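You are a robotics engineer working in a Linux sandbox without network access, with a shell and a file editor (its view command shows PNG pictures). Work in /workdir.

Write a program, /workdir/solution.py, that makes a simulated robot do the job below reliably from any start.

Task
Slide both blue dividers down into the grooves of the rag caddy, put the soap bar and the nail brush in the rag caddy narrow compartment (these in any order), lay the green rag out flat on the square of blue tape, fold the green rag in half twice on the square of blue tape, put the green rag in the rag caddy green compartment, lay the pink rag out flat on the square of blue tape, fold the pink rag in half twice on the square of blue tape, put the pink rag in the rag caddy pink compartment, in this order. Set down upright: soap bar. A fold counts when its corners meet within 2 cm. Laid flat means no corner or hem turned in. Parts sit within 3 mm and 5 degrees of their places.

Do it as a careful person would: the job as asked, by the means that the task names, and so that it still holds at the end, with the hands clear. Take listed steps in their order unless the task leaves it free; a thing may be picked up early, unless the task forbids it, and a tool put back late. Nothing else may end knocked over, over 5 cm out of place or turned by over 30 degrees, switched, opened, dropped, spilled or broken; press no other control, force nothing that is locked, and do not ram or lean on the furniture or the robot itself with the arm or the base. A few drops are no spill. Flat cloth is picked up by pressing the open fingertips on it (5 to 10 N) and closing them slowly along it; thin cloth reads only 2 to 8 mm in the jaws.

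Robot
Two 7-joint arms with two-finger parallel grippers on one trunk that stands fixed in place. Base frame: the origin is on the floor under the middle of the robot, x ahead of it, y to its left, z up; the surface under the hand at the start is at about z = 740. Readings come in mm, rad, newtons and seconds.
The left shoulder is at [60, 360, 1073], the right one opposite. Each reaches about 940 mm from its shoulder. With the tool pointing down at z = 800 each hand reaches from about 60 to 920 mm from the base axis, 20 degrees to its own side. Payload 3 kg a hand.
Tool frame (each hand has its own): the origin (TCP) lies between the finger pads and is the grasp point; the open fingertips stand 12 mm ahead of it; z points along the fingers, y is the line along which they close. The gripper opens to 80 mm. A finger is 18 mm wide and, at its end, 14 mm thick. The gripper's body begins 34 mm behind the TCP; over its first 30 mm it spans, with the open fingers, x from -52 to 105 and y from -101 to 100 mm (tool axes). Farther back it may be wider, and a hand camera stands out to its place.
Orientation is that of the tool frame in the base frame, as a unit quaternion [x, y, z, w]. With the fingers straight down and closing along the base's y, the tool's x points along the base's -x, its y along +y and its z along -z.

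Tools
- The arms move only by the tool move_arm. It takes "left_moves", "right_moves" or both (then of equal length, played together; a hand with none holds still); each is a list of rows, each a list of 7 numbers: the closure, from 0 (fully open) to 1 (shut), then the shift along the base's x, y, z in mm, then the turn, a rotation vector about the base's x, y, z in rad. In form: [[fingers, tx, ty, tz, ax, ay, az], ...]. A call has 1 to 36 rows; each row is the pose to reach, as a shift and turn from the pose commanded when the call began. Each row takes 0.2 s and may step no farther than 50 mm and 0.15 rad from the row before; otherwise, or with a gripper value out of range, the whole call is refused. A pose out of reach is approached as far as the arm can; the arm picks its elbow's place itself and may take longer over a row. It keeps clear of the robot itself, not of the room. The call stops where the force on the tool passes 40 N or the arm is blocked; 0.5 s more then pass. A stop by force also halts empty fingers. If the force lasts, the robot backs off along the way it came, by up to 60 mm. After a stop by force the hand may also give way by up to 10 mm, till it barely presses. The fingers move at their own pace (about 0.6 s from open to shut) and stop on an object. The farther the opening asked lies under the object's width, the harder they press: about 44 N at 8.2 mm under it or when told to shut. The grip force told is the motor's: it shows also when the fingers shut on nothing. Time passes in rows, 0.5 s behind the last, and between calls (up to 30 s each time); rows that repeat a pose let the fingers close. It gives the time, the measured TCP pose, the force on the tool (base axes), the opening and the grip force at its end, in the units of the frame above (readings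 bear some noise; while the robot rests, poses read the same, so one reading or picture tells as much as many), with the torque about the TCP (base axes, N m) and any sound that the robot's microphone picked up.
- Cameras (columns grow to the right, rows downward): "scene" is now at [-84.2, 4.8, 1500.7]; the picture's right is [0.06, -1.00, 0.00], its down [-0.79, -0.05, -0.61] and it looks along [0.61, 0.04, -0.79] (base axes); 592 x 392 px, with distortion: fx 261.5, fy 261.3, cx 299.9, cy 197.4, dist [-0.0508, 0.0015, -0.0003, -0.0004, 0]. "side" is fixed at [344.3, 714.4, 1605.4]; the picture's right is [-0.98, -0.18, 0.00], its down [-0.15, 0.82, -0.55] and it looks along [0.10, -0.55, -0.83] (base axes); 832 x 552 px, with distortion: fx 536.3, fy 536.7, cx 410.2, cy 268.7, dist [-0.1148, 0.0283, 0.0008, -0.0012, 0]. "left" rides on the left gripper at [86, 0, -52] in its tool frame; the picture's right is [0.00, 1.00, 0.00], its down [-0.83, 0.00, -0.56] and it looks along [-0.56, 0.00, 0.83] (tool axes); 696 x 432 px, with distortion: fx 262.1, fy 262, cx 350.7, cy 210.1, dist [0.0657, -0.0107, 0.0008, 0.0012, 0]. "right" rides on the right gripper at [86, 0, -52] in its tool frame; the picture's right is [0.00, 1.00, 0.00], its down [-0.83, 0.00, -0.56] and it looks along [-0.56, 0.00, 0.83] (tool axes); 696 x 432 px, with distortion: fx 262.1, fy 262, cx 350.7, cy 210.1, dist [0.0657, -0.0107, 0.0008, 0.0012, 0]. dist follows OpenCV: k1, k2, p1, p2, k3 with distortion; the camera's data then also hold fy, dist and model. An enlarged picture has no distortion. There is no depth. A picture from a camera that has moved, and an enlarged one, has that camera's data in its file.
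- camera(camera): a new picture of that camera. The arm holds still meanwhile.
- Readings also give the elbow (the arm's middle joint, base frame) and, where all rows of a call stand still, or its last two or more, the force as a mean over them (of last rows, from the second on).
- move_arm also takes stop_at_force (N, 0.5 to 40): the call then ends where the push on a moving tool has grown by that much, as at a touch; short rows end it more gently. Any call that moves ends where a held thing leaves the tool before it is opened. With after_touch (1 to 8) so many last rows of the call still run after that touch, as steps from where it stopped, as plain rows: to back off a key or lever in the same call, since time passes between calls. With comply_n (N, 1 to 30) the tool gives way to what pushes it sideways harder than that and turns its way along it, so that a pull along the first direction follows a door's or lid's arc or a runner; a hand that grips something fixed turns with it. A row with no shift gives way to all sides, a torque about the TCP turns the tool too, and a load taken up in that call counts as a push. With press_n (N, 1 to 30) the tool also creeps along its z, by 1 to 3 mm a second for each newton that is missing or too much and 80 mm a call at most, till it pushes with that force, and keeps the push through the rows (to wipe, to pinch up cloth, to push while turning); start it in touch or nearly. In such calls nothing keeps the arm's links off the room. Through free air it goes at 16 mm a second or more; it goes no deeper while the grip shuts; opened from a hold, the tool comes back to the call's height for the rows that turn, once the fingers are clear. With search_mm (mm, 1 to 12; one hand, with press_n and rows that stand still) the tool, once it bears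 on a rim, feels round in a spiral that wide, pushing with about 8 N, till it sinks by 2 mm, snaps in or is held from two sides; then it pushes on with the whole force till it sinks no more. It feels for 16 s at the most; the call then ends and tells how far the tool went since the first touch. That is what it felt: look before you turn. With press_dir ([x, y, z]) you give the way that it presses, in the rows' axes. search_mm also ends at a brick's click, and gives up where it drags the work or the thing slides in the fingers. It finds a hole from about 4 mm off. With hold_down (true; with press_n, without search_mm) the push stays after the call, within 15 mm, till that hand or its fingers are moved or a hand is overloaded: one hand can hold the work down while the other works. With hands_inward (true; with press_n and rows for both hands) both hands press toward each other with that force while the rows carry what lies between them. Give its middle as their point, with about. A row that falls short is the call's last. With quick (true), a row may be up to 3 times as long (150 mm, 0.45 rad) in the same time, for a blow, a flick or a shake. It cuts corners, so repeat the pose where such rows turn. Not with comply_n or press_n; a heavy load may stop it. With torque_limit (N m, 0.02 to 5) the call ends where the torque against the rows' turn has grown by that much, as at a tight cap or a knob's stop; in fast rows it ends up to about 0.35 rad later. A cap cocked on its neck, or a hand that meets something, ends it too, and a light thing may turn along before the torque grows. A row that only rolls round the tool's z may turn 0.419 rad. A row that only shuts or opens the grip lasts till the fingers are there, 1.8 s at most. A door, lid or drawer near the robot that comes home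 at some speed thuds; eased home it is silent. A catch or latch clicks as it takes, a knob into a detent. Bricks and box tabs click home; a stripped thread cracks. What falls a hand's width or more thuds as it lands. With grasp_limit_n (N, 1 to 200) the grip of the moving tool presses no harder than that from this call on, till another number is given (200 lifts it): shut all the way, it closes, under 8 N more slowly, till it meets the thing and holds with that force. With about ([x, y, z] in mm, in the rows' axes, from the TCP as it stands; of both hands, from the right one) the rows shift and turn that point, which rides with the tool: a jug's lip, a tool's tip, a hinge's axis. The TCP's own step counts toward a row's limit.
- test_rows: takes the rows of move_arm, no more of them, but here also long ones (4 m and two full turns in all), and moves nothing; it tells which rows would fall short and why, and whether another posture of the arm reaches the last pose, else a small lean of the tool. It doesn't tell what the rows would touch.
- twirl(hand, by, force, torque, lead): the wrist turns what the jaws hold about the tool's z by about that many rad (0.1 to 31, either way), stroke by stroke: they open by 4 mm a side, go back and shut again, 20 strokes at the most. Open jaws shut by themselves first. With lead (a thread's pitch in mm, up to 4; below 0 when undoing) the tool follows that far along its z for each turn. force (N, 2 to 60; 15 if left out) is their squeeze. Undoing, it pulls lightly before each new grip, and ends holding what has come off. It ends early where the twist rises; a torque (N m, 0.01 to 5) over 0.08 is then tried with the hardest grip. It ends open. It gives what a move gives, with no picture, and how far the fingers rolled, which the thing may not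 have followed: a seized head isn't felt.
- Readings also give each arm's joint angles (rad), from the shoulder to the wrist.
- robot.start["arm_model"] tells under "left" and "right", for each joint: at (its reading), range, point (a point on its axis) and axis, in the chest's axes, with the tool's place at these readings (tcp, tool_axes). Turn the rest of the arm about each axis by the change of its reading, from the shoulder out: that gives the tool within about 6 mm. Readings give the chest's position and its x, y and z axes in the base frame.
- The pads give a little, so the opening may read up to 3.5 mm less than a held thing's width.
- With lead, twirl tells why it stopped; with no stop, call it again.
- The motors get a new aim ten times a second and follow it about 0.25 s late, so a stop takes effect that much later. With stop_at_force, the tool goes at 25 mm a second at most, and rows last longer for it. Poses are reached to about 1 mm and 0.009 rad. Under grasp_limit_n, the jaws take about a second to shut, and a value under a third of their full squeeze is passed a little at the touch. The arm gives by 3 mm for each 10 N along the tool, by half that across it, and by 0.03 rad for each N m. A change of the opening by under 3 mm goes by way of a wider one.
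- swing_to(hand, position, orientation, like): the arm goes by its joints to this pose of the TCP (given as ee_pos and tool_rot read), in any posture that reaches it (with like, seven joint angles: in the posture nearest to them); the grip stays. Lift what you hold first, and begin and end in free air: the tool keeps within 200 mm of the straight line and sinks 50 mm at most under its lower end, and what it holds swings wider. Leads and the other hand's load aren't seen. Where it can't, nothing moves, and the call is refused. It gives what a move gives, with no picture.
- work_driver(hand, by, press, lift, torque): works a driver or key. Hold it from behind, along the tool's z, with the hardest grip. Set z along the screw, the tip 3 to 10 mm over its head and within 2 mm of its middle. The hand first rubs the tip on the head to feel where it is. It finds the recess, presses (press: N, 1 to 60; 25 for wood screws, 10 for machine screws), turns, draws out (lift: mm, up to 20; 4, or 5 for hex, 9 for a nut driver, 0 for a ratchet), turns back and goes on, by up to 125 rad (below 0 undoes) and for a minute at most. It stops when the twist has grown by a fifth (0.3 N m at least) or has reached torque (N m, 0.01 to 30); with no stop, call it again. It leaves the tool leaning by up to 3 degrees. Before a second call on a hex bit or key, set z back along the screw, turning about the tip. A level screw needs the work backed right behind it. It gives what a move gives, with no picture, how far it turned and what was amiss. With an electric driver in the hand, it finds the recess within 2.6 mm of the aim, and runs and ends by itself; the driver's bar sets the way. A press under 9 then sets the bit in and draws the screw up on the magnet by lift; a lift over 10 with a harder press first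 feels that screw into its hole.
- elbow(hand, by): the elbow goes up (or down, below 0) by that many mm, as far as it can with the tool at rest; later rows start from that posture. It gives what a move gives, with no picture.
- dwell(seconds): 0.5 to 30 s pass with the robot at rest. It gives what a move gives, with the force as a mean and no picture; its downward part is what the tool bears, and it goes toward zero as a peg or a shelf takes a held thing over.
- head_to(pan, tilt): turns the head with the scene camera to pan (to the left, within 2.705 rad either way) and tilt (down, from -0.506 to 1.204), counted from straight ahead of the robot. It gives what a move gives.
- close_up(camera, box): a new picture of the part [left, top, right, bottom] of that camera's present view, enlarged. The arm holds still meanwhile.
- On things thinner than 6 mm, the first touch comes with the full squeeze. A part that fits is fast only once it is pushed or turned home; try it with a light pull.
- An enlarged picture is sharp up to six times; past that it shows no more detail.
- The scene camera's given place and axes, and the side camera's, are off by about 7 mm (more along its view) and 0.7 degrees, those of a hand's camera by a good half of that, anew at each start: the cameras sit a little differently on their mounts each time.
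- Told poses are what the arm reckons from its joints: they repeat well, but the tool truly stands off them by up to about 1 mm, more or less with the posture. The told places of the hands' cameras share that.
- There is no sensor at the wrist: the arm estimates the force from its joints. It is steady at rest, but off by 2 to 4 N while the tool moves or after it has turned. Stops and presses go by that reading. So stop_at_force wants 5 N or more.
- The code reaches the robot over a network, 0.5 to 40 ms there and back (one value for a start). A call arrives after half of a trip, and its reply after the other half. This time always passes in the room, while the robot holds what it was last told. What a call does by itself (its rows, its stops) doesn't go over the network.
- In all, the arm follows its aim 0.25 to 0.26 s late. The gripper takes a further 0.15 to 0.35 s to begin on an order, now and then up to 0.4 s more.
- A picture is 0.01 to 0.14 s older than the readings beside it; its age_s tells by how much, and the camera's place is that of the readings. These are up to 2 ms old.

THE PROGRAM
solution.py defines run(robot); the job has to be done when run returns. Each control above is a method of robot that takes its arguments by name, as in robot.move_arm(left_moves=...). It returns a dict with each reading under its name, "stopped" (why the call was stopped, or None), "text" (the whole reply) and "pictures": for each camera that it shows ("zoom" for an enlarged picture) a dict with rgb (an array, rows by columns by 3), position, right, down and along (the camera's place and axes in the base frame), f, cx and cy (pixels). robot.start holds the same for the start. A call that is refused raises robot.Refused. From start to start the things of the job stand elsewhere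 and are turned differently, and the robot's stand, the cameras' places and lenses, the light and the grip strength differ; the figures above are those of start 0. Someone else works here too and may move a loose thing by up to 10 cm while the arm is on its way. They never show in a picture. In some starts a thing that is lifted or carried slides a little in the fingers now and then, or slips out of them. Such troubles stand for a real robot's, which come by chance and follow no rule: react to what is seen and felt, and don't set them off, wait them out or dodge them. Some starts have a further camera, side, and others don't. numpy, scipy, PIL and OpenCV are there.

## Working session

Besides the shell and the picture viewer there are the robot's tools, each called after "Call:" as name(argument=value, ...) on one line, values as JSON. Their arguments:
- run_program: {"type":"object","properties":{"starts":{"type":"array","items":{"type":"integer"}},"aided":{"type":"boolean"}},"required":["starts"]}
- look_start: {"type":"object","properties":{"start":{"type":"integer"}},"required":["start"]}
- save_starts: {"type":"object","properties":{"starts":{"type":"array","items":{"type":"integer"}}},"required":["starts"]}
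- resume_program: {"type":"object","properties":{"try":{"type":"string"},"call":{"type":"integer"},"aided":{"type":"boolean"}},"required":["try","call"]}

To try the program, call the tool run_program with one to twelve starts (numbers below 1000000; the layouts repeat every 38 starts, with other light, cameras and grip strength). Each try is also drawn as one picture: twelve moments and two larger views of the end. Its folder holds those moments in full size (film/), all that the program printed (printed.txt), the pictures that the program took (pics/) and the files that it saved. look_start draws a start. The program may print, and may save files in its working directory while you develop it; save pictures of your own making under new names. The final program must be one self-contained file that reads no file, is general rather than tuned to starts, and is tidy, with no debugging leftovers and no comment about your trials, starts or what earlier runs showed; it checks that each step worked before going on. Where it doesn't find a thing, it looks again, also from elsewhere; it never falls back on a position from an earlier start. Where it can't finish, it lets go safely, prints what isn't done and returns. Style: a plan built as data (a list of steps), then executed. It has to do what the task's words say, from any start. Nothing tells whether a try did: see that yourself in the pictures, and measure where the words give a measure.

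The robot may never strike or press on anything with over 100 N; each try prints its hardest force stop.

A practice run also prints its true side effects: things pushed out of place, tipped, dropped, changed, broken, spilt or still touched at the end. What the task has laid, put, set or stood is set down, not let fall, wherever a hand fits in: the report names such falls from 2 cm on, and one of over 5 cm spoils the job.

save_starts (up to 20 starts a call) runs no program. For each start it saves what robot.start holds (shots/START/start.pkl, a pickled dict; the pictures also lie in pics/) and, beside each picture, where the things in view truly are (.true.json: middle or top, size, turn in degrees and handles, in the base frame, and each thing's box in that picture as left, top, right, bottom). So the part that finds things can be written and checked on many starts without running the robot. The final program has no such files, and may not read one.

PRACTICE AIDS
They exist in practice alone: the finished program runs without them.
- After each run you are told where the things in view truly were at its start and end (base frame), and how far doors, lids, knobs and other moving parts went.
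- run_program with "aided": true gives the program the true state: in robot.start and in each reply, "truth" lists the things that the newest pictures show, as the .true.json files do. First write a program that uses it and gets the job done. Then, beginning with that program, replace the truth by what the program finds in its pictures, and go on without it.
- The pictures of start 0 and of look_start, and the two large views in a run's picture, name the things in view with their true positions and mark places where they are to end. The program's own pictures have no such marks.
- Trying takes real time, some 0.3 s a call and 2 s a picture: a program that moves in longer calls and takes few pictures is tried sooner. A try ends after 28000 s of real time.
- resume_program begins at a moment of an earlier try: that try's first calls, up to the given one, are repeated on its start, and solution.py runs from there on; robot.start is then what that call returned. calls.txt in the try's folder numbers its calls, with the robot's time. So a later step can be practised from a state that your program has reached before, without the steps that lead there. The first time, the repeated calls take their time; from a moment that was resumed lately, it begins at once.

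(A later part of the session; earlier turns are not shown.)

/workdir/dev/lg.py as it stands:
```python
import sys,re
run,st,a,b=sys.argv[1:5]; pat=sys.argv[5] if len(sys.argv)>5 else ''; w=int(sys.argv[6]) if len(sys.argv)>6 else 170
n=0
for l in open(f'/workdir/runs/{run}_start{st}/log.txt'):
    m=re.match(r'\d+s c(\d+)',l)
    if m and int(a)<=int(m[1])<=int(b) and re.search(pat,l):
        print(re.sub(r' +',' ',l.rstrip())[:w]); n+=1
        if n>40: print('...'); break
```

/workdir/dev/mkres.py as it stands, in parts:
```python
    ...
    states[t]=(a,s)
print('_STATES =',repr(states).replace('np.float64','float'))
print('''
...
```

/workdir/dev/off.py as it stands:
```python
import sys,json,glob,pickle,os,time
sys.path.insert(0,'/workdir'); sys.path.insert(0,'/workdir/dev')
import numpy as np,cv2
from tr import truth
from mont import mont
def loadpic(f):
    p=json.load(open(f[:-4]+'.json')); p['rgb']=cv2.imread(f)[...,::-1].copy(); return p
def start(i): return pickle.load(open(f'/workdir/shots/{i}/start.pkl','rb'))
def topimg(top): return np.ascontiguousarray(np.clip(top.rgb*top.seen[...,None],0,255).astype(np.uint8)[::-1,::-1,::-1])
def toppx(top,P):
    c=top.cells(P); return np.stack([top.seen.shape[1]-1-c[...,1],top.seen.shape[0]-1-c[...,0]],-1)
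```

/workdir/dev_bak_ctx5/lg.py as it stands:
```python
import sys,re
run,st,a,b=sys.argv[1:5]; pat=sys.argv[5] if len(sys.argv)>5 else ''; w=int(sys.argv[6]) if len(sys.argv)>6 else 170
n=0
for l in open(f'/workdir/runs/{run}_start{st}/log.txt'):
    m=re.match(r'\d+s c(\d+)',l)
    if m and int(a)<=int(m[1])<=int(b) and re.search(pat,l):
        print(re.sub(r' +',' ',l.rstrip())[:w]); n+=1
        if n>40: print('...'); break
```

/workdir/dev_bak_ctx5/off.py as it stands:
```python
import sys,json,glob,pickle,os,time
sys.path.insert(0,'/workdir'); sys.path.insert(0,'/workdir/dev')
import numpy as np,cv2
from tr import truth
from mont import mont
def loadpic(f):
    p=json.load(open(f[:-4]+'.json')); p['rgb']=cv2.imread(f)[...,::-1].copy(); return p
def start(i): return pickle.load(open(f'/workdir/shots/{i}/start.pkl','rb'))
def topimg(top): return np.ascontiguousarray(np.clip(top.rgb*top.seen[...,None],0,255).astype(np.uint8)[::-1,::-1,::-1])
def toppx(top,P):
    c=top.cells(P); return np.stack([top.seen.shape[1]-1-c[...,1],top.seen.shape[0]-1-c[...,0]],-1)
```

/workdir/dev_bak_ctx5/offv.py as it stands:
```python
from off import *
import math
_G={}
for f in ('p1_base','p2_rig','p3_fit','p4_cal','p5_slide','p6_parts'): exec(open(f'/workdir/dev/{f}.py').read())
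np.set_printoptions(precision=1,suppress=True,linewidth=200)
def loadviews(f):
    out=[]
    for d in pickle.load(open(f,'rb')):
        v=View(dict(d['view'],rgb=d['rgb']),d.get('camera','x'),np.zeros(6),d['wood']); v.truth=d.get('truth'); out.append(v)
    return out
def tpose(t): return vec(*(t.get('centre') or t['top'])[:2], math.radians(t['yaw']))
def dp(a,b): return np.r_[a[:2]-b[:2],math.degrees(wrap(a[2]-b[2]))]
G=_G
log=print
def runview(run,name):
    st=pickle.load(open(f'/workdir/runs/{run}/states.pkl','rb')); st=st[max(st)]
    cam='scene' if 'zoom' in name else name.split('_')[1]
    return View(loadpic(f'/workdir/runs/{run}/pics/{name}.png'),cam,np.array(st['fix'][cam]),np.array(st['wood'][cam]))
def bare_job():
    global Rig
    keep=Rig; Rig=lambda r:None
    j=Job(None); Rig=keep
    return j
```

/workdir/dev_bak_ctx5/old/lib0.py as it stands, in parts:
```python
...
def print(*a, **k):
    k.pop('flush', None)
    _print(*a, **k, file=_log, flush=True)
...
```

```bash
cd /workdir/dev; for s in 2 6 9 10 12 14 15; do echo "## $s"; python3 lg.py 041 $s 0 999 "DELIB|FOUND|RECOVER|missed|DROPPED|TROUBLE|STOP|print|Error|misfit" 140 | sed 's/np.float64//; s/the force on the tool//' | head -20; done; echo; echo '## 13'; tail -12 /workdir/runs/041_start13/log.txt | cut -c1-170;  for s in 2 6 12 14; do python3 lg.py 041 $s 0 999 "probe " 150; done
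```

```text
## 2
99s c62 DELIBERATE divider 0.0
99s c62 DROPPED divider
122s c76 FOUND divider 0.65 [ 577.2 -162.1 767.7] up [0.01, -0.0, 1.0] yaw 40 err [-0.8 -0.1 -1.3] true yaw 40.0 tilt 0
122s c76 RECOVER divider left upright True plain False ([-2.44, 0.01, 0.0], (28.0))
152s c89 STOP in row 6 (left hand):  changed by as much as w
157s c93 misfit -0.2018999080839876
192s c112 misfit 0.8358998717721988
238s c137 DELIBERATE soap bar 0.3
238s c137 DROPPED soap bar
263s c152 FOUND soap bar 0.86 [599.3 3.8 758.7] up [-0.01, -0.0, 1.0] yaw 143 err [-0.7 0.8 0.7] true yaw 141.0 tilt 0
263s c152 print [0.0, 0.33]
263s c152 RECOVER soap bar left upright True plain False ([-2.21, -0.01, 0.0], (74.0))
276s c157 STOP in row 7 (left hand): the held thing left the tool; the commanded p
276s c157 DROPPED soap bar
295s c171 FOUND soap bar 0.62 [494. 105.8 756.3] up [0.97, -0.02, -0.22] yaw 161 err [ 0. 1.8 -1.7] true yaw 165.0 tilt 0
314s c179 FOUND soap bar 0.79 [493.9 105. 758.5] up [0.03, 0.01, 1.0] yaw 165 err [-0.1 1. 0.5] true yaw 165.0 tilt 0
314s c179 print [0.0, 0.32]
314s c179 RECOVER soap bar left upright True plain True None
323s c181 STOP in row 12 (left hand):  changed by as much as
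344s c196 FOUND soap bar 0.79 [491.3 101.3 758.7] up [0.0, 0.01, 1.0] yaw 164 err [0.3 1.3 0.7] true yaw 164.0 tilt 0
## 6
112s c69 STOP in row 2 (left hand):  changed by as much as w
129s c79 STOP in row 5 (left hand):  changed by as much as w
150s c93 misfit 0.5819276129678883
166s c101 DELIBERATE divider 0.8
166s c101 DROPPED divider
186s c115 FOUND divider 0.93 [646.4 317.6 771.2] up [-0.27, 0.96, 0.06] yaw 101 err [ 1.4 -2.4 -2.8] true yaw -80.0 tilt 91
186s c115 RECOVER divider left upright False plain True ([-1.37, 0.08, 0.06], (68.0))
203s c121 STOP in row 15 (left hand): the held thing left the tool; the commanded
208s c122 STOP in row 20 (left hand):  changed by as much as
234s c138 FOUND divider 0.84 [330.9 154.5 743.7] up [0.0, 1.0, 0.01] yaw -136 err [1.9 1.5 0.7] true yaw -137.0 tilt 90
234s c138 RECOVER divider right upright False plain False ([0.76, -0.45, 0.01], (68.0))
255s c143 STOP in row 7 (right hand): the held thing left the tool; the commanded
255s c143 DROPPED divider
274s c157 FOUND divider 0.79 [268.5 132.5 743.3] up [-0.0, 1.0, -0.0] yaw 61 err [0.5 1.5 0.3] true yaw -119.0 tilt 90
274s c157 RECOVER divider right upright False plain False ([1.06, -0.45, 0.0], (68.0))
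346s c185 misfit 6.06739868775378
358s c190 STOP in row 9 (left hand):  changed by as much as w
367s c196 misfit -0.5771115011640404
387s c206 STOP in row 15 (left hand):  changed by as much as
414s c221 DELIBERATE soap bar 0.0
## 9
114s c73 misfit 0.9262719432922495
129s c81 DELIBERATE divider 0.3
129s c81 DROPPED divider
149s c95 FOUND divider 0.5 [673.2 55.2 768.5] up [-0.01, -0.02, -1.0] yaw 68 err [ 9.2 25.2 -0.5] true yaw -112.0 tilt 0
149s c95 RECOVER divider left upright True plain False ([-1.95, -0.01, -0.02], (28.0))
176s c108 STOP in row 4 (left hand):  changed by as much as w
191s c118 STOP in row 4 (left hand):  changed by as much as w
207s c128 STOP in row 4 (left hand):  changed by as much as w
258s c159 STOP in row 17 (left hand):  changed by as much as
283s c176 FOUND divider 0.65 [419.8 -48.3 766.9] up [-0.05, -0.0, 1.0] yaw 45 err [-1.2 -1.3 3.9] true yaw -135.0 tilt 0
283s c176 RECOVER divider left upright True plain False ([-2.35, -0.05, 0.0], (28.0))
345s c223 STOP in row 17 (left hand):  changed by as much as
373s c240 FOUND divider 0.69 [437.4 -30.9 763.3] up [0.0, -0.01, 1.0] yaw 46 err [-0.6 -0.9 0.3] true yaw -134.0 tilt 0
373s c240 RECOVER divider left upright True plain False ([-2.34, 0.0, 0.01], (28.0))
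434s c287 STOP in row 17 (left hand):  changed by as much as
461s c304 FOUND divider 0.68 [439.4 -31. 763.6] up [0.0, -0.01, 1.0] yaw -134 err [0.4 1. 0.6] true yaw -134.0 tilt 0
461s c304 RECOVER divider left upright True plain False ([-2.33, -0.0, -0.01], (28.0))
521s c351 STOP in row 17 (left hand):  changed by as much as
548s c368 FOUND divider 0.68 [436.5 -34.1 763.1] up [-0.0, 0.02, 1.0] yaw 46 err [-1.5 -1.1 0.1] true yaw -134.0 tilt 0
548s c368 RECOVER divider left upright True plain False ([-2.34, -0.0, -0.02], (28.0))
## 10
120s c73 misfit -0.09403238406673609
138s c81 DELIBERATE divider 0.8
138s c81 DROPPED divider
161s c96 FOUND divider 0.63 [496.8 427.3 776.6] up [-0.25, 0.9, -0.36] yaw 150 err [ 1.8 -2.7 -4.4] true yaw 150.0 tilt 61
161s c96 RECOVER divider left upright False plain True ([-0.62, -0.62, -0.37], (68.0))
185s c103 STOP in row 20 (left hand):  changed by as much as
208s c118 FOUND divider 0.93 [437.7 30.1 743.1] up [0.0, 1.0, 0.0] yaw -134 err [0.7 2.1 0.1] true yaw 47.0 tilt 90
208s c118 RECOVER divider right upright False plain False ([0.81, -0.45, 0.0], (68.0))
279s c143 STOP in row 6 (left hand):  changed by as much as w
284s c147 misfit 8.714650425450372
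290s c149 STOP in row 9 (left hand):  changed by as much as w
295s c152 STOP in row 9 (left hand):  changed by as much as w
301s c155 STOP in row 9 (left hand):  changed by as much as w
305s c158 misfit 0.47868138839100993
324s c166 DELIBERATE nail brush 0.8
324s c166 DROPPED nail brush
343s c180 FOUND nail brush 0.52 [748. 399.2 774.1] up [0.14, 0.99, 0.1] yaw -25 err [ 486. -143.8 21.1] true yaw 163.0 tilt 90
362s c188 FOUND nail brush 0.51 [965.6 581. 804.5] up [0.26, -0.02, 0.96] yaw 131 err [703.6 38. 51.5] true yaw 163.0 tilt 90
381s c196 FOUND nail brush 0.43 [680.3 303.9 771.5] up [-0.14, -0.42, 0.89] yaw 147 err [ 418.3 -239.1 18.5] true yaw 163.0 tilt 90
381s c196 RECOVER nail brush left upright False plain True ([-0.64, -0.09, -0.14], (48.0))
## 12
95s c62 DELIBERATE divider 0.8
95s c62 DROPPED divider
115s c76 FOUND divider 0.88 [605.1 249.5 770.1] up [-0.29, 0.96, 0.01] yaw 87 err [ 0.1 1.5 -6.9] true yaw 87.0 tilt 88
115s c76 RECOVER divider right upright False plain False ([1.53, -0.16, -0.01], (68.0))
177s c100 STOP in row 4 (left hand):  changed by as much as w
198s c114 misfit 7.244564095235432
214s c122 STOP in row 9 (left hand):  changed by as much as w
219s c125 misfit 0.4946470186865781
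246s c140 STOP in row 5 (left hand):  changed by as much as w
263s c150 STOP in row 6 (left hand):  changed by as much as w
284s c164 misfit -0.5314428252044081
301s c172 DELIBERATE nail brush 0.8
301s c172 DROPPED nail brush
319s c186 FOUND nail brush 0.37 [685.3 294.4 760.5] up [-0.23, 0.02, 0.97] yaw 66 err [-2.7 1.4 -3.5] true yaw -116.0 tilt 0
338s c194 FOUND nail brush 0.4 [692.3 290.9 759.5] up [-0.14, -0.0, 0.99] yaw -114 err [ 4.3 -2.1 -4.5] true yaw -116.0 tilt 0
338s c194 RECOVER nail brush left upright True plain True ([-1.99, 0.0, 0.14], (36.0))
358s c201 STOP in row 20 (left hand):  changed by as much as
383s c217 FOUND nail brush 0.71 [431.7 19.7 758.6] up [0.06, -0.0, 1.0] yaw -133 err [ 1.7 -0.3 0.6] true yaw -133.0 tilt 0
383s c217 RECOVER nail brush left upright True plain False ([-0.74, 0.06, 0.0], 80)
## 14
102s c62 DELIBERATE divider 0.0
102s c62 DROPPED divider
123s c76 FOUND divider 0.89 [631.5 -92. 753. ] up [-0.09, -1.0, -0.01] yaw 53 err [ -2.5 -3. -10. ] true yaw 51.0 tilt 90
123s c76 RECOVER divider right upright False plain False ([0.92, -0.36, -0.01], (56.0))
188s c103 misfit -0.8826566252280372
219s c118 STOP in row 2 (left hand):  changed by as much as w
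236s c127 STOP in row 6 (left hand):  changed by as much as w
250s c136 STOP in row 4 (left hand):  changed by as much as w
266s c146 STOP in row 5 (left hand):  changed by as much as w
280s c150 STOP in row 14 (left hand):  changed by as much as
307s c167 FOUND divider 0.74 [454.9 30.3 763.7] up [0.0, 0.01, 1.0] yaw 51 err [ 0.9 -0.7 0.7] true yaw 51.0 tilt 0
307s c167 RECOVER divider left upright True plain False ([-2.25, 0.0, -0.01], (28.0))
333s c179 STOP in row 6 (left hand):  changed by as much as w
354s c193 misfit -1.2805157281294441
374s c203 STOP in row 15 (left hand):  changed by as much as
402s c218 DELIBERATE soap bar 0.5
402s c218 DROPPED soap bar
424s c233 FOUND soap bar 0.85 [589.5 205.5 758.7] up [0.01, 0.02, 1.0] yaw -165 err [1.5 0.5 0.7] true yaw -165.0 tilt 0
424s c233 print [0.0, 0.31]
424s c233 RECOVER soap bar left upright True plain False ([-1.3, 0.01, -0.02], (74.0))
## 15
86s c61 misfit -0.35006615434576815
103s c69 DELIBERATE divider 0.8
103s c69 DROPPED divider
121s c83 FOUND divider 0.93 [617.9 295.3 766.5] up [-0.21, 0.98, -0.01] yaw 16 err [-3.1 0.3 -3.5] true yaw 16.0 tilt 92
121s c83 RECOVER divider right upright False plain False ([0.27, -0.24, 0.01], (68.0))
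158s c95 STOP in row 3 (right hand): the arm was blocked (forearm on something ou
182s c107 STOP in row 6 (left hand):  changed by as much as w
186s c111 misfit -0.6674509061073195
199s c117 missed 0.6
212s c124 missed 0.6
231s c138 FOUND nail brush 0.6 [662.4 37.4 759.7] up [-0.59, -0.0, 0.8] yaw -94 err [ 8.4 1.4 -4.3] true yaw 84.0 tilt 0
231s c138 RECOVER nail brush left upright False plain True ([3.07, 0.29, -0.0], 80)
250s c145 STOP in row 20 (left hand):  changed by as much as
275s c161 FOUND nail brush 0.7 [ 539.1 -152.6 753.3] up [1.0, 0.0, 0.01] yaw 131 err [ 0.1 -0.6 0.3] true yaw 132.0 tilt 90
275s c161 RECOVER nail brush left upright False plain False ([0.71, -0.44, 0.0], 80)
303s c168 STOP in row 20 (left hand):  changed by as much as
326s c183 FOUND nail brush 0.61 [ 531.3 -158.7 758.4] up [0.02, -0.01, 1.0] yaw 131 err [0.3 0.3 0.4] true yaw -49.0 tilt 180
326s c183 RECOVER nail brush left upright True plain True ([-2.43, 0.02, 0.01], 80)
345s c190 STOP in row 19 (left hand):  changed by as much as
371s c206 FOUND nail brush 0.61 [ 530.6 -159.5 758.3] up [-0.0, 0.0, 1.0] yaw 132 err [0.6 0.5 0.3] true yaw -48.0 tilt 180

## 13
33s c28 slid | l p[589.1 203.4 781.6] y-14.6 F[ 0.1 -1.3 -3.3] w6.8
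40s c32 recheck doubt 0.55 rag caddy (307, 307, 0.14) [-0.7  0.1 -0.4]
40s c32 ===== bring the board within reach
40s c32 plan divider board [ 849.7 -155.4    4.3] (array([669.7, -35.4,   4.3]), ('right', ((-15.0, 0), 0.0, 22.0, 80, 66), np.float64(1.1170107212763707)))
47s c35 recheck doubt inf divider board (25, 36, 1.1) [  8.1  -3.1 -16.8]
50s c38 survey score 0.55 doubt 3.45 divider board (71, 165, 1.84) [ 8.6 -2.4 -5.9] [  4.7  -6.4 -22. ]
53s c40 recheck doubt inf divider board (28, 37, 0.78) [  8.6  -2.4 -16.6]
56s c43 survey score 0.55 doubt 3.16 divider board (67, 157, 1.72) [ 7.6 -2.8 -5.2] [  4.7  -6.4 -22. ]
59s c45 recheck doubt inf divider board (26, 35, 0.76) [  9.6  -3.2 -16.4]
62s c48 survey score 0.55 doubt 3.23 divider board (75, 171, 1.67) [ 6.8 -2.7 -4.3] [  4.7  -6.4 -22. ]
62s c48 TROUBLE the divider board cannot be made out
62s c49 done
470s c248 probe right 0.25 [ 564.5 -340.6 1123.2] elbow [45.2, -385.1, 1398.1] [0.274, -0.314, -0.246, 2.349, 0.033, 0.817, -0.389] None
471s c249 probe right 0.5 [ 550.1 -295.2 1094.7] elbow [31.9, -419.9, 1393.0] [0.546, -0.398, -0.461, 2.55, 0.421, 0.52, -1.026] None
473s c250 probe right 0.75 [ 534.9 -249. 1068.6] elbow [62.2, -469.0, 1380.9] [0.972, -0.449, -0.869, 2.56, 0.864, 0.597, -1.77] None
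474s c251 probe right 1.0 [ 519.8 -205.8 1041.2] elbow [129.1, -460.1, 1375.9] [1.438, -0.33, -1.412, 2.431, 1.063, 1.065, -2.241] None
484s c254 probe left 0.25 [ 564.8 339.8 1123. ] elbow [45.9, 415.1, 1395.1] [0.55, -0.349, -0.503, 2.351, -0.093, 0.813, -0.288] None
486s c255 probe left 0.5 [ 549.4 294.8 1094.7] elbow [37.1, 463.9, 1381.8] [0.812, -0.48, -0.731, 2.562, 0.159, 0.489, -0.848] None
487s c256 probe left 0.75 [ 535.6 249.5 1068.6] elbow [75.1, 555.7, 1333.8] [1.253, -0.716, -1.15, 2.609, 0.34, 0.429, -1.396] None
489s c257 probe left 1.0 [ 519.8 205.4 1041.2] elbow [137.9, 625.0, 1247.1] [1.557, -1.012, -1.48, 2.513, 0.316, 0.648, -1.747] None
592s c305 probe right 0.25 [ 564.9 -339.7 1122.5] elbow [45.1, -340.1, 1399.1] [-0.195, -0.307, 0.197, 2.344, 0.227, 0.833, -0.522] None
593s c306 probe right 0.5 [ 549.9 -294.8 1095.1] elbow [29.1, -362.0, 1398.0] [0.068, -0.351, 0.0, 2.522, 0.712, 0.614, -1.232] None
595s c307 probe right 0.75 [ 535. -250.3 1068.3] elbow [55.1, -379.2, 1399.1] [0.255, -0.279, -0.209, 2.524, 1.141, 0.824, -1.934] None
596s c308 probe right 1.0 [ 519.7 -205.2 1041.6] elbow [130.1, -367.1, 1392.1] [0.284, -0.042, -0.323, 2.412, 1.276, 1.323, -2.339] None
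606s c311 probe left 0.25 [ 565. 339.8 1122.5] elbow [46.0, 304.1, 1394.2] [-0.548, -0.349, 0.522, 2.337, 0.389, 0.864, -0.642] None
608s c312 probe left 0.5 [ 550.2 295.6 1095.7] elbow [27.9, 322.9, 1395.9] [-0.281, -0.367, 0.328, 2.503, 0.846, 0.695, -1.321] None
609s c313 probe left 0.75 [ 535.1 249.7 1068.7] elbow [55.1, 347.2, 1399.0] [-0.133, -0.274, 0.152, 2.513, 1.22, 0.915, -1.974] None
611s c314 probe left 1.0 [ 519.2 204.6 1041.2] elbow [130.8, 362.0, 1392.0] [-0.112, -0.037, 0.072, 2.409, 1.281, 1.339, -2.34] None
502s c274 probe right 0.25 [ 565.3 -340.6 1123. ] elbow [46.0, -361.1, 1399.0] [0.017, -0.298, -0.005, 2.34, 0.143, 0.833, -0.466] None
503s c275 probe right 0.5 [ 549.6 -295.2 1094.5] elbow [29.0, -382.0, 1397.1] [0.248, -0.36, -0.169, 2.536, 0.627, 0.574, -1.183] None
505s c276 probe right 0.75 [ 534.8 -250.1 1068. ] elbow [56.0, -400.0, 1397.0] [0.483, -0.302, -0.422, 2.532, 1.091, 0.768, -1.904] None
506s c277 probe right 1.0 [ 519.6 -205.3 1041.6] elbow [129.0, -371.1, 1392.0] [0.536, -0.049, -0.569, 2.414, 1.265, 1.307, -2.342] None
516s c280 probe left 0.25 [ 564.3 340.3 1123.4] elbow [44.0, 334.8, 1397.9] [-0.25, -0.316, 0.246, 2.346, 0.253, 0.836, -0.548] None
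518s c281 probe left 0.5 [ 550.7 294.7 1095.5] elbow [29.1, 355.9, 1397.8] [0.012, -0.349, 0.056, 2.517, 0.733, 0.625, -1.25] None
520s c282 probe left 0.75 [ 535.5 249.9 1068.6] elbow [55.2, 369.9, 1399.0] [0.147, -0.272, -0.108, 2.52, 1.166, 0.85, -1.95] None
521s c283 probe left 1.0 [ 518.9 205.5 1040.7] elbow [130.1, 364.8, 1392.1] [0.171, -0.038, -0.208, 2.41, 1.271, 1.326, -2.342] None
518s c273 probe right 0.25 [ 565.3 -340.1 1123. ] elbow [47.0, -293.0, 1392.2] [-0.635, -0.368, 0.599, 2.334, 0.433, 0.876, -0.674] None
519s c274 probe right 0.5 [ 550.5 -294.5 1095.1] elbow [28.9, -314.0, 1395.1] [-0.358, -0.377, 0.403, 2.499, 0.883, 0.71, -1.347] None
521s c275 probe right 0.75 [ 535. -250.3 1068.7] elbow [55.1, -340.0, 1399.0] [-0.215, -0.278, 0.227, 2.512, 1.23, 0.935, -1.979] None
522s c276 probe right 1.0 [ 519.7 -204.9 1040.7] elbow [130.8, -361.1, 1391.9] [-0.192, -0.037, 0.15, 2.41, 1.288, 1.34, -2.351] None
532s c279 probe left 0.25 [ 565.7 340.1 1122.6] elbow [45.9, 331.0, 1398.1] [-0.295, -0.312, 0.288, 2.34, 0.271, 0.84, -0.552] None
534s c280 probe left 0.5 [ 549.7 295.1 1095.4] elbow [28.2, 351.1, 1398.1] [-0.03, -0.353, 0.096, 2.519, 0.75, 0.63, -1.26] None
535s c281 probe left 0.75 [ 535.3 250.3 1068.2] elbow [56.0, 368.9, 1398.9] [0.14, -0.271, -0.106, 2.52, 1.173, 0.857, -1.955] None
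537s c282 probe left 1.0 [ 520. 205.4 1040.5] elbow [130.0, 365.0, 1392.0] [0.164, -0.04, -0.201, 2.414, 1.279, 1.321, -2.342] None
```

```bash
cd /workdir/dev; python3 lg.py 041 15 109 128 "" 150 | sed 's/np.float64//g'; echo ...; python3 lg.py 041 15 290 999 "" 190 | sed 's/np.float64//g' | cut -c1-190; echo '## 9'; python3 lg.py 041 9 95 135 "" 170
```

```text
186s c111 recheck doubt 0.67 rag caddy (241, 243, 0.36) [-0.2 -0.3 -0.4]
186s c111 seated doubt 0.96 divider (64, 69, 0.16) [652.7 300.1 768.3] tilt 0.0 err [-0.3 0.1 -0.7] true tilt 180
186s c111 misfit -0.6674509061073195
186s c111 ===== brush
190s c113 recheck doubt 1.98 divider board (123, 136, 0.22) [-25.2 3.9 0.2]
190s c113 on board nail brush (123, 136, 0.22) [629.1 39.5 764. ] tilt 0.0 err [-24.9 3.5 0. ] true tilt 0
198s c116 seize nail brush short 0.6 | l p[628.8 39.8 772.7] y-5.4 F[ 0. 0.1 -0.8] w0.0
199s c117 missed 0.6
204s c120 recheck doubt 1.83 divider board (122, 132, 0.3) [-24.2 3.5 0.2]
204s c120 on board nail brush (122, 132, 0.3) [630.1 39.1 764. ] tilt 0.0 err [-23.9 3.1 0. ] true tilt 0
211s c123 seize nail brush short 0.6 | l p[629.9 39.1 772.7] y-6.1 F[-0.4 0.9 0.4] w0.0
212s c124 missed 0.6
217s c128 survey score 0.78 doubt 0.84 rag caddy (302, 313, 0.2) [ 1.3 -0.2 -0.5] [-4.5 -2.8 1. ]
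...
537s c292 FOUND soap bar 0.87 [ 530.9 -160.8 758.2] up [-0.0, 0.01, 1.0] yaw 134 err [0.9 1.2 0.2] true yaw -49.0 tilt 0
537s c292 print [0.0, 0.34]
537s c292 RECOVER soap bar left upright True plain False ([-2.38, -0.0, -0.01], (74.0))
547s c295 seize soap bar short 0.1 | l p[ 531.3 -160.8 764.1] y-136.6 F[-2. 0.2 0.3] w51.9
551s c298 recheck doubt 1.14 rag caddy (128, 133, 0.24) [-0.3 -0.8 -0.2]
556s c300 STOP in row 15 (left hand): the force on the tool changed by as much as
556s c300 set short 0.4 | l p[631.8 265.7 770.5] y-67.3 F[ 1. -0.8 -0.4] w51.7
560s c304 label [0.22, 0.29, 0.18] {'name': 'soap bar', 'centre': [632.0, 265.0, 764.0], 'size': [52.0, 26.0, 36.0], 'yaw': 21.0, 'tilt': 0, 'foot_top_z': [746.0, 782.0]}
560s c304 ===== slide the board clear of the square
560s c304 plan divider board [492.7 53.4 3. ] (array([432.7, 393.4, 2. ]), ('left', ((-15.0, 0), 0.0, 22.0, 80, 66), (-0.10286913499510952)))
564s c306 recheck doubt 1.99 divider board (150, 157, 0.5) [ -26.3 3.8 -179.7]
572s c309 slide grip | l p[511.9 51.5 761.8] y-6.0 F[-0.2 0.1 2.2] w66.7
587s c311 slid | l p[438.8 380.5 761.6] y-65.2 F[-0.6 0.1 0.2] w66.7
593s c315 recheck doubt 4.34 divider board (114, 145, 0.7) [ -9.2 18.5 -179.5]
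600s c319 survey score 0.72 doubt 1.28 divider board (137, 195, 0.83) [ 0.2 0.4 -179.5] [ -2.5 2.2 -179. ]
602s c321 recheck doubt 0.73 divider board (132, 184, 0.7) [ -0.5 0.3 -179.7]
602s c321 ===== put the board and the caddy back
604s c324 survey score 0.72 doubt 1.47 divider board (126, 195, 0.87) [ 0.4 0.5 -179.6] [ -2.5 2.2 -179. ]
604s c325 survey score 0.73 doubt 0.84 rag caddy (300, 311, 0.25) [ 1.2 -0.2 -0.5] [-4.5 -2.8 1. ]
604s c325 plan divider board [443.4 369.5 2. ] (array([496.7, 52.8, 3. ]), ('left', ((-15.0, 0), 0.0, 22.0, 80, 66), (-1.128200320787335)))
608s c327 recheck doubt 0.75 divider board (151, 185, 0.59) [ -0.8 0.4 -179.5]
616s c330 slide grip | l p[449.4 355.3 761.7] y-64.5 F[ 0.1 -0.8 -0.2] w0.0
622s c334 recheck doubt 0.78 divider board (138, 177, 0.61) [ -0.6 0.2 -179.6]
622s c334 plan divider board [442.4 369.2 2. ] (array([496.7, 52.8, 3. ]), ('left', ((-15.0, 0), 0.0, 22.0, 80, 66), (-1.1273282211419686)))
624s c336 recheck doubt 0.76 divider board (143, 187, 0.7) [ -0.7 0.3 -179.6]
632s c339 slide grip | l p[449. 356.2 762. ] y-64.6 F[ 0.2 -0.5 4.2] w0.0
638s c343 recheck doubt 0.74 divider board (142, 188, 0.58) [ -0.7 0. -179.6]
638s c343 plan divider board [442.3 369. 2. ] (array([496.7, 52.8, 3. ]), ('left', ((-15.0, 0), 0.0, 22.0, 80, 66), (-1.1269171573013175)))
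640s c345 recheck doubt 0.84 divider board (146, 190, 0.86) [ -0.9 -0.1 -179.7]
648s c348 slide grip | l p[448.7 355.2 761.8] y-65.0 F[0.1 0.8 0.1] w0.0
654s c352 recheck doubt 0.75 divider board (137, 176, 0.62) [ -0.3 0.2 -179.7]
654s c352 plan divider board [442.7 369.2 2. ] (array([496.7, 52.8, 3. ]), ('left', ((-15.0, 0), 0.0, 22.0, 80, 66), (-1.1285505526458102)))
655s c354 recheck doubt 0.70 divider board (163, 186, 0.49) [ -0.4 0.2 -179.5]
663s c357 slide grip | l p[449.2 355.4 761.9] y-64.4 F[ 2. -1.3 -0.1] w0.0
669s c361 recheck doubt 0.86 divider board (160, 183, 0.62) [ -0.5 0.1 -179.5]
669s c361 plan divider board [442.5 369.1 2. ] (array([496.7, 52.8, 3. ]), ('left', ((-15.0, 0), 0.0, 22.0, 80, 66), (-1.1261181061036805)))
670s c363 recheck doubt 0.77 divider board (136, 179, 0.72) [ -0.9 0.1 -179.6]
678s c366 slide grip | l p[448.6 356. 761.8] y-64.7 F[ 1.4 -1.2 0.1] w0.0
684s c370 recheck doubt 0.76 divider board (146, 182, 0.43) [ -0. 0.3 -179.6]
684s c370 plan divider board [443. 369.3 2. ] (array([496.7, 52.8, 3. ]), ('left', ((-15.0, 0), 0.0, 22.0, 80, 66), (-1.127463745460311)))
686s c372 recheck doubt 0.72 divider board (141, 189, 0.52) [ -0.8 0.2 -179.6]
...
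## 9
149s c95 FOUND divider 0.5 [673.2 55.2 768.5] up [-0.01, -0.02, -1.0] yaw 68 err [ 9.2 25.2 -0.5] true yaw -112.0 tilt 0
149s c95 RECOVER divider left upright True plain False ([-1.95, -0.01, -0.02], np.float64(28.0))
159s c98 seize divider short 0.6 | l p[679.1 70. 780. ] y-111.8 F[ 0.2 -0.3 -1.3] w5.5
162s c101 recheck doubt 0.83 rag caddy (173, 173, 0.25) [ 0.3 -0.2 -0.4]
162s c101 in jaws doubt 10.96 [5, 5, 56] [-42.7 -0.5 10. ] [-0. 1.2 -0.1] divider (78, 81, 0.32) [682. 174.3 843.5] tilt 1.0 err [-1. 0.3 1.5] true tilt 0
164s c103 recheck doubt 1.26 rag caddy (113, 118, 0.21) [-0.5 -0.2 -0.3]
164s c103 in jaws doubt 9.16 [60, 61, 61] [-43.2 0.1 14.2] [-0. 4.6 0.3] divider (84, 86, 0.41) [683.5 201.4 811. ] tilt 3.5 err [-0.5 -0.6 -3. ] true tilt 1
176s c108 STOP in row 4 (left hand): the force on the tool changed by as much as w
176s c108 inserted short 16.8 | l p[686.3 253.7 795.6] y-93.4 F[1.1 0.6 0.1] w5.5
178s c111 recheck doubt 1.12 rag caddy (152, 153, 0.31) [-0.1 -0.1 -0.3]
178s c111 in jaws doubt 8.18 [68, 68, 68] [-43.3 -0.3 12.2] [0. 2.9 0.1] divider (90, 90, 0.34) [682.3 201.6 843.2] tilt 1.8 err [-0.7 -0.4 -2.8] true tilt 6
179s c113 recheck doubt 1.24 rag caddy (128, 129, 0.24) [-0.1 -0.4 -0.2]
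179s c113 in jaws doubt 9.79 [61, 60, 62] [-43.6 0. 12.3] [0. 2.8 0.2] divider (81, 81, 0.31) [683.3 202.6 815.4] tilt 0.5 err [ 0.3 -0.4 -2.6] true tilt 4
191s c118 STOP in row 4 (left hand): the force on the tool changed by as much as w
191s c118 inserted short 17.3 | l p[685.3 254.1 795.5] y-93.1 F[-0.7 0.6 -0.6] w5.5
194s c121 recheck doubt 1.11 rag caddy (158, 158, 0.24) [ 0.7 -0.9 -0.1]
194s c121 in jaws doubt 10.66 [57, 57, 57] [-43.3 -0.7 9.5] [-0.1 0.6 -0.2] divider (77, 79, 0.3) [682.2 202.5 844.6] tilt 2.4 err [-0.8 -0.5 0.6] true tilt 5
195s c123 recheck doubt 1.26 rag caddy (123, 124, 0.22) [ 0.2 -0.5 -0.2]
195s c123 in jaws doubt 10.73 [59, 58, 59] [-43.4 -0. 11.7] [-0. 2.5 0.1] divider (83, 83, 0.41) [683. 201.9 812.7] tilt 2.0 err [-0. -0.1 -2.3] true tilt 2
207s c128 STOP in row 4 (left hand): the force on the tool changed by as much as w
207s c128 inserted short 15.2 | l p[684.4 253.1 793.5] y-93.4 F[ 1.1 0.9 -0.4] w5.5
210s c131 recheck doubt inf rag caddy (7, 7, 0.09) [-20. -27.5 -2.5]
214s c134 survey score 0.53 doubt 2.51 rag caddy (43, 65, 0.85) [ -94.4 -732.4 -93.3] [ -95.1 -741.7 -97. ]
219s c135 TEXT left hand out of reach, approached as far as the arm can: row 14 (row 14: the arm is stretched; short by 46.0 mm and 0.087 rad)
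```

```bash
cd /workdir/runs; for s in 0 2 5 6 9 10 12 14 15; do echo -n "$s: "; grep -E "inserted short|misfit|DELIB|=====" 041_start$s/log.txt | sed -E 's/.*inserted short (\S+).*/i\1/; s/.*misfit (.{4}).*/m\1/; s/.*DELIB.*/DROP/; s/.*=====.*/|/' | tr '\n' ' '; echo; done; ls 041_start9/pics | sed -n '60,75p' | tr '\n' ' '; sed -n '128,137p' 041_start9/calls.txt | cut -c1-150;  python3 ../dev/lg.py 041 14 112 150 "jaws|inserted" 150
```

```text
0: | | | | | | | i0.3 m-0.5 | DROP i-0.1 m-0.7 | DROP 
2: | | | | | | | DROP i0.2 m-0.2 | i0.6 m0.83 | | DROP | | | 
5: | | | | | | | i14.2 i-0.4 m-0.2 | DROP 
6: | | | | | | | i21.7 i11.0 i0.7 m0.58 | DROP i3.6 m6.06 m-0.5 | | DROP | | | 
9: | | | | | | | i1.1 m0.92 | DROP i16.8 i17.3 i15.2 i223.2 i38.7 i71.4 i109.8 i140.4 i39.2 i74.4 i128.4 i154.9 i40.0 i72.7 i130.2 i156.1 i40.2 i75.7 i125.3 i153.5 
10: | | | | | | | i0.4 m-0.0 | DROP i3.9 m8.71 m0.47 | DROP 
12: | | | | | | | DROP i29.8 i1.2 m7.24 m0.49 | i14.2 i8.8 i-1.5 m-0.5 | DROP | | | | 
14: | | | | | | | DROP i1.0 m-0.8 | i21.4 i22.1 i25.3 i8.5 i25.2 i0.8 m-1.2 | | DROP | | | 
15: | | | | | | | i0.9 m-0.3 | DROP i1.5 m-0.6 | | DROP | | 
063_left.png 066_left.json 066_left.png 068_left.json 068_left.png 076_left.json 076_left.png 078_left.json 078_left.png 090_left.json 090_left.png 092_left.json 092_left.png 104_zoom.json 104_zoom.png 105_zoom.json 128 207.0 s move_arm
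129 208.7 s move_arm
130 209.8 s move_arm
131 209.8 s camera
132 213.8 s move_arm
133 213.8 s close_up
134 214.7 s close_up
135 219.0 s move_arm
136 220.0 s move_arm
137 220.0 s camera
207s c113 in jaws doubt 7.06 [24, 15, 50] [-22.7 -0.3 8.9] [-0.1 0.2 -0. ] divider (77, 81, 0.44) [492.3 412. 814. ] tilt 1.1 err [3.3 6. 1. ] true ti
219s c118 inserted short 21.4 | l p[482. 384.5 799.2] y67.4 F[ 0.2 -0.2 0.5] w5.4
221s c121 in jaws doubt 1.41 [87, 80, 86] [-13.3 -0.5 12.6] [-0. 12.7 -0.1] divider (104, 104, 0.2) [488.8 403.1 837. ] tilt 12.6 err [ 0.8 -0.9 0. ] 
223s c123 in jaws doubt 6.86 [77, 76, 106] [ 1.5 -2.8 47.4] [-0.3 45.9 -2.2] divider (140, 148, 0.2) [492.5 403.9 777.3] tilt 33.2 err [ 0.5 -8.1 -37.
236s c127 inserted short 22.1 | l p[475. 375.2 824.9] y69.5 F[-1.1 -0.4 -0.7] w5.4
239s c130 in jaws doubt 3.17 [37, 39, 46] [-12. -2.3 52. ] [-1. 44.3 -2.6] divider (93, 117, 0.63) [496.2 423.9 847.5] tilt 1.3 err [ 12.2 24.9 -29.5]
240s c132 in jaws doubt 6.23 [56, 51, 59] [-0.3 -2.8 47.4] [-1.1 47.2 -1.9] divider (96, 125, 0.3) [485.9 395.7 810. ] tilt 2.8 err [ 7.9 13.7 -35. ] 
250s c136 inserted short 25.3 | l p[470.7 366.9 825.8] y70.9 F[2. 2.6 2.2] w5.4
253s c139 in jaws doubt 2.97 [46, 50, 29] [-6.7 -2.1 51.2] [-0.8 45.1 -2.4] divider (75, 105, 0.82) [489.5 411.7 842.7] tilt 2.3 err [ 9.5 21.7 -31.3]
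254s c141 in jaws doubt 3.48 [53, 43, 49] [-4.7 -2.6 51.6] [-0.8 45.6 -2.3] divider (88, 124, 0.29) [487.4 401.8 813.6] tilt 0.8 err [ 9.4 19.8 -34.4]
266s c146 inserted short 8.5 | l p[468.8 356.9 810.2] y71.1 F[0.1 0. 0.1] w5.4
```

```bash
cd /workdir/runs; for s in 0 2 5 6 9 10 12 14 15; do echo "## $s"; grep -E "on board divider|in jaws|inserted short|DELIB|learnt" 041_start$s/log.txt | sed -E 's/ +/ /g; s/^[0-9]+s //; s/divider \([0-9, .]*\) \[[^]]*\]//; s/\| l p.*//; s/true tilt/tt/' | head -${1:-12} | cut -c1-120; done | grep -v learnt | head -110
```

```text
## 0
c44 on board  tilt 0.0 err [-0.6 0.3 0. ] tt 0
c50 in jaws doubt 2.69 [88, 87, 88] [-16.7 -0.6 10.5] [-0. 0.5 -0. ]  tilt 0.7 err [-1.3 0.5 -1.5] tt 0
c52 in jaws doubt 2.64 [92, 91, 92] [-16.5 -0.9 10.6] [ 0. 0.5 -0.1]  tilt 0.3 err [-0.8 -0.1 -0.8] tt 1
c57 inserted short 0.3 
c63 on board  tilt 0.0 err [-0.6 0.2 0. ] tt 0
c69 DELIBERATE divider 0.0
c119 in jaws doubt 3.50 [89, 89, 89] [-24.9 -0.9 12.1] [-0. 0.6 0. ]  tilt 0.9 err [-1.4 0.1 -1.5] tt 180
c121 in jaws doubt 3.44 [93, 93, 93] [-24.8 -0.7 11.7] [-0. 0.5 0. ]  tilt 0.3 err [-1.4 0.6 -0.9] tt 179
c126 inserted short -0.1 
c138 DELIBERATE nail brush 0.5
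## 2
c56 on board  tilt 0.0 err [ 0.8 -0.2 0. ] tt 0
c62 DELIBERATE divider 0.0
c82 in jaws doubt 3.16 [80, 80, 78] [-14.5 0.6 9.8] [0. 0.5 0.1]  tilt 0.9 err [ 0.6 0.8 -0.5] tt 0
c84 in jaws doubt 3.15 [81, 81, 81] [-14.3 0.8 9.7] [-0. 0.4 -0. ]  tilt 0.4 err [0.4 1.1 0.4] tt 1
c89 inserted short 0.2 
c95 on board  tilt 0.0 err [0.2 0. 0. ] tt 0
c101 in jaws doubt 3.55 [83, 83, 83] [-17.3 0.6 10.4] [-0. 0.8 0.1]  tilt 0.9 err [ 1.1 0.5 -0.5] tt 0
c103 in jaws doubt 3.64 [85, 84, 84] [-16.8 0.4 10.1] [-0. 0.9 -0. ]  tilt 0.3 err [ 0.8 1. -0.2] tt 1
c108 inserted short 0.6 
c137 DELIBERATE soap bar 0.3
## 5
c56 on board  tilt 0.0 err [-0.7 -0.1 0. ] tt 0
c62 in jaws doubt 3.99 [49, 48, 49] [-16.5 -0.3 13.5] [-0. 1. -0.1]  tilt 0.9 err [-0.2 -0. -2.8] tt 0
c64 in jaws doubt 3.85 [51, 51, 50] [-16.4 0.1 13.6] [-0. 1.1 -0.2]  tilt 0.5 err [-0.1 0. -2.3] tt 1
c69 inserted short 14.2 
c72 in jaws doubt 4.28 [66, 66, 65] [-18.7 -0.4 12.8] [-0. -6. -0.]  tilt 7.1 err [ 1. -0.8 -5. ] tt 8
c74 in jaws doubt 4.55 [65, 64, 65] [-17.9 0.1 11.5] [-0. -5.9 -0. ]  tilt 0.1 err [-0.4 -0.1 -3.3] tt 1
c79 inserted short -0.4 
c85 on board  tilt 0.0 err [-0.6 0.4 0. ] tt 0
c91 DELIBERATE divider 1.0
## 6
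c56 on board  tilt 0.0 err [0.4 0.8 0. ] tt 0
c62 in jaws doubt 8.79 [39, 42, 50] [-20.4 0.1 6.4] [-0. -3.9 -0.1]  tilt 4.3 err [ 1. -4.1 3.5] tt 1
c64 in jaws doubt 8.27 [38, 34, 54] [-20.3 0.6 7.9] [-0.1 -2.4 0. ]  tilt 1.2 err [ 1.4 -4.6 1.7] tt 3
c69 inserted short 21.7 
c72 in jaws doubt 2.23 [86, 85, 86] [-13.4 0.6 11.4] [-0.1 9.7 0.2]  tilt 12.0 err [-0.2 0.8 0.9] tt 12
c74 in jaws doubt 10.72 [85, 83, 96] [-11. 0.4 18.5] [-0. 25.5 0.2]  tilt 15.7 err [-0.4 1.7 -6.2] tt 0
c79 inserted short 11.0 
c82 in jaws doubt 1.96 [73, 74, 74] [-12.3 0.3 12.6] [-0.1 14. 0. ]  tilt 11.3 err [0.2 0.5 0.4] tt 11
c84 in jaws doubt 1.90 [83, 83, 82] [-12.6 0.3 12.4] [-0.1 13.9 0.1]  tilt 0.3 err [0.4 0.8 0.7] tt 0
c89 inserted short 0.7 
c95 on board  tilt 0.0 err [-0.1 0.9 0. ] tt 0
## 9
c56 on board  tilt 0.0 err [-0.1 -0.4 0. ] tt 0
c62 in jaws doubt 4.80 [63, 60, 64] [-16.1 -0.2 9.8] [0. 0.6 0.2]  tilt 0.6 err [ 0.2 -0.6 0.5] tt 0
c64 in jaws doubt 4.06 [70, 70, 70] [-16.2 -0.3 9.8] [0. 0.9 0.2]  tilt 0.4 err [-0.7 -1.1 0.7] tt 1
c69 inserted short 1.1 
c75 on board  tilt 0.0 err [-0.4 -0.6 0. ] tt 0
c81 DELIBERATE divider 0.3
c101 in jaws doubt 10.96 [5, 5, 56] [-42.7 -0.5 10. ] [-0. 1.2 -0.1]  tilt 1.0 err [-1. 0.3 1.5] tt 0
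c103 in jaws doubt 9.16 [60, 61, 61] [-43.2 0.1 14.2] [-0. 4.6 0.3]  tilt 3.5 err [-0.5 -0.6 -3. ] tt 1
c108 inserted short 16.8 
c111 in jaws doubt 8.18 [68, 68, 68] [-43.3 -0.3 12.2] [0. 2.9 0.1]  tilt 1.8 err [-0.7 -0.4 -2.8] tt 6
c113 in jaws doubt 9.79 [61, 60, 62] [-43.6 0. 12.3] [0. 2.8 0.2]  tilt 0.5 err [ 0.3 -0.4 -2.6] tt 4
## 10
c56 on board  tilt 0.0 err [0.2 1.2 0. ] tt 0
c62 in jaws doubt 3.47 [95, 95, 95] [-16.6 0.7 10.5] [-0. 0.4 0.2]  tilt 0.5 err [-0.7 1.1 -0. ] tt 0
c64 in jaws doubt 3.41 [98, 98, 97] [-16.5 0.7 11.1] [-0. 0.7 0.2]  tilt 0.4 err [-0.9 1. -1.1] tt 0
c69 inserted short 0.4 
c75 on board  tilt 0.0 err [-0.9 1.5 0. ] tt 0
c81 DELIBERATE divider 0.8
c136 in jaws doubt 5.42 [91, 91, 91] [-31.7 0.6 9.5] [-0. 0.8 0.1]  tilt 0.7 err [-1.4 1.1 0.4] tt 180
c138 in jaws doubt 5.26 [94, 94, 94] [-31.8 1. 10.3] [0. 1. 0.1]  tilt 0.4 err [-1.2 1. -0.7] tt 179
c143 inserted short 3.9 
c166 DELIBERATE nail brush 0.8
## 12
c56 on board  tilt 0.0 err [ 0.1 -0.8 0. ] tt 0
c62 DELIBERATE divider 0.8
c94 in jaws doubt 4.41 [76, 76, 76] [-36.6 -0.2 12.3] [-0. 1.4 0. ]  tilt 1.9 err [-0.3 -1.6 -2.3] tt 1
c96 in jaws doubt 4.24 [81, 81, 81] [-36.9 -0.4 12.5] [-0. 1.5 -0. ]  tilt 0.6 err [-0.4 -1.9 -3.4] tt 2
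c100 inserted short 29.8 
c103 in jaws doubt 3.78 [88, 89, 88] [-36.7 -0.3 13.3] [-0. 2.9 -0.1]  tilt 1.3 err [-0.1 -2.2 -2.8] tt 0
c105 in jaws doubt 3.81 [87, 87, 87] [-36.5 -0.6 13.2] [-0. 2.9 -0. ]  tilt 0.3 err [-0.4 -2.1 -3.3] tt 1
c110 inserted short 1.2 
c127 on board  tilt 0.0 err [-0.3 -1.3 0. ] tt 0
c133 in jaws doubt 3.09 [75, 70, 71] [-19.8 -0.8 14. ] [ 0. -2. 0.4]  tilt 2.2 err [-0.8 -4.5 -4.3] tt 0
c135 in jaws doubt 3.17 [75, 75, 75] [-18.4 -1. 14.4] [-0. -0.9 0.2]  tilt 1.0 err [-0.8 -3.3 -4.7] tt 2
## 14
c56 on board  tilt 0.0 err [ 1.1 -0.9 0. ] tt 0
c62 DELIBERATE divider 0.0
c92 in jaws doubt 5.00 [69, 69, 69] [-29.3 0.3 8.4] [ 0. 1.1 -0. ]  tilt 1.3 err [ 0.2 -0.8 0.3] tt 1
c94 in jaws doubt 4.92 [67, 67, 67] [-29.1 0.5 8.5] [-0. 1.2 -0.2]  tilt 0.2 err [ 1. -0.2 0.4] tt 1
c99 inserted short 1.0 
c105 on board  tilt 0.0 err [ 1.3 -0.9 0. ] tt 0
c111 in jaws doubt 9.29 [30, 15, 40] [-22.5 -0.5 7.4] [-0. -1.1 -0.3]  tilt 1.4 err [3.2 5.7 2.9] tt 0
c113 in jaws doubt 7.06 [24, 15, 50] [-22.7 -0.3 8.9] [-0.1 0.2 -0. ]  tilt 1.1 err [3.3 6. 1. ] tt 1
c118 inserted short 21.4 
c121 in jaws doubt 1.41 [87, 80, 86] [-13.3 -0.5 12.6] [-0. 12.7 -0.1]  tilt 12.6 err [ 0.8 -0.9 0. ] tt 12
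c123 in jaws doubt 6.86 [77, 76, 106] [ 1.5 -2.8 47.4] [-0.3 45.9 -2.2]  tilt 33.2 err [ 0.5 -8.1 -37.7] tt 0
## 15
c44 on board  tilt 0.0 err [0.1 0.3 0. ] tt 0
c50 in jaws doubt 3.07 [70, 71, 70] [-17.1 0.8 8.6] [-0. 0.6 0.1]  tilt 0.9 err [0.4 1.1 0.6] tt 1
c52 in jaws doubt 3.00 [70, 70, 71] [-16.8 1.3 8.8] [-0. 0.8 -0. ]  tilt 0.1 err [-0.7 1.7 1. ] tt 0
c57 inserted short 0.9 
c63 on board  tilt 0.0 err [-0.2 0.6 0. ] tt 0
c69 DELIBERATE divider 0.8
c100 in jaws doubt 5.52 [66, 66, 65] [-30.4 1.3 8.4] [-0. 0.6 0.2]  tilt 0.3 err [0. 1.2 1.4] tt 180
c102 in jaws doubt 5.63 [67, 67, 66] [-30. 1.4 8.3] [-0. 0.4 0.2]  tilt 0.1 err [-0.9 1.2 1.4] tt 180
c107 inserted short 1.5 
c255 DELIBERATE soap bar 0.8
```

```bash
cd /workdir/runs; cat ../dev/offv.py; cat ../dev/t_jaws.py; python3 - <<'EOF'
import cv2,glob,numpy as np,json
ims=[]
for s,c in ((14,113),(6,64),(5,64),(12,135),(0,52),(9,103)):
    fs=sorted(glob.glob(f'041_start{s}/pics/*_left.png'))
    # match by order of camera calls
    calls=[l.split() for l in open(f'041_start{s}/calls.txt')]
    print(s,c,calls[c-1],[f[-12:] for f in fs][:40] if s==14 else '')
EOF
```

```text
from off import *
import math
_G={}
for f in ('p1_base','p2_rig','p3_fit','p4_cal','p5_slide','p6_parts','p6_recover'): exec(open(f'/workdir/dev/{f}.py').read())
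np.set_printoptions(precision=1,suppress=True,linewidth=200)
def loadviews(f):
    out=[]
    for d in pickle.load(open(f,'rb')):
        v=View(dict(d['view'],rgb=d['rgb']),d.get('camera','x'),np.zeros(6),d['wood']); v.truth=d.get('truth'); out.append(v)
    return out
def tpose(t): return vec(*(t.get('centre') or t['top'])[:2], math.radians(t['yaw']))
def dp(a,b): return np.r_[a[:2]-b[:2],math.degrees(wrap(a[2]-b[2]))]
G=_G
log=print
def runview(run,name):
    st=pickle.load(open(f'/workdir/runs/{run}/states.pkl','rb')); st=st[max(st)]
    cam='scene' if 'zoom' in name else name.split('_')[1]
    return View(loadpic(f'/workdir/runs/{run}/pics/{name}.png'),cam,np.array(st['fix'][cam]),np.array(st['wood'][cam]))
def bare_job():
    global Rig
    keep=Rig; Rig=lambda r:None
    j=Job(None); Rig=keep
    return j
from offv import *
import glob
for half in (vec(86.5,2.85,22.5),vec(86.5,2.8,22.5),vec(86.5,2.8,23),vec(86.5,2.9,22)):
  print(half.tolist())
  for f in [f'/workdir/runs/030_start0/k{k}_jaws.pkl' for k in ('01','02','04','12','13')]:
    raw=pickle.load(open(f,'rb')); vs=loadviews(f); tool=raw[0]['tool']
    nominal=frame((0,0,10.0),DOWN)
    out=[]
    for views in (vs[:1],vs):
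        placed,doubt=fit_model(views,box_model(half,'blue'),tool@nominal,(1,2,4,5),(6,2,1,0.5))
        h=np.linalg.inv(nominal)@np.linalg.inv(tool)@placed
        out+= [np.round(h[1:3,3],2).tolist(),np.degrees(rotvec_of(h[:3,:3]))[1:].round(2).tolist(),G['fit'][2]]
    print('  ',f[-12:-9],*out)
14 113 ['113', '206.9', 's', 'camera'] ['000_left.png', '002_left.png', '006_left.png', '009_left.png', '027_left.png', '038_left.png', '056_left.png', '059_left.png', '062_left.png', '065_left.png', '068_left.png', '070_left.png', '087_left.png', '090_left.png', '092_left.png', '094_left.png', '115_left.png', '117_left.png', '127_left.png', '130_left.png', '137_left.png', '139_left.png', '148_left.png', '150_left.png', '158_left.png', '160_left.png', '168_left.png', '170_left.png', '193_left.png', '195_left.png', '197_left.png', '199_left.png', '206_left.png', '208_left.png', '216_left.png', '218_left.png', '228_left.png', '230_left.png', '237_left.png', '248_left.png']
6 64 ['64', '100.4', 's', 'camera'] 
5 64 ['64', '101.8', 's', 'camera'] 
12 135 ['135', '233.7', 's', 'camera'] 
0 52 ['52', '65.5', 's', 'camera'] 
9 103 ['103', '163.6', 's', 'camera'] 
```

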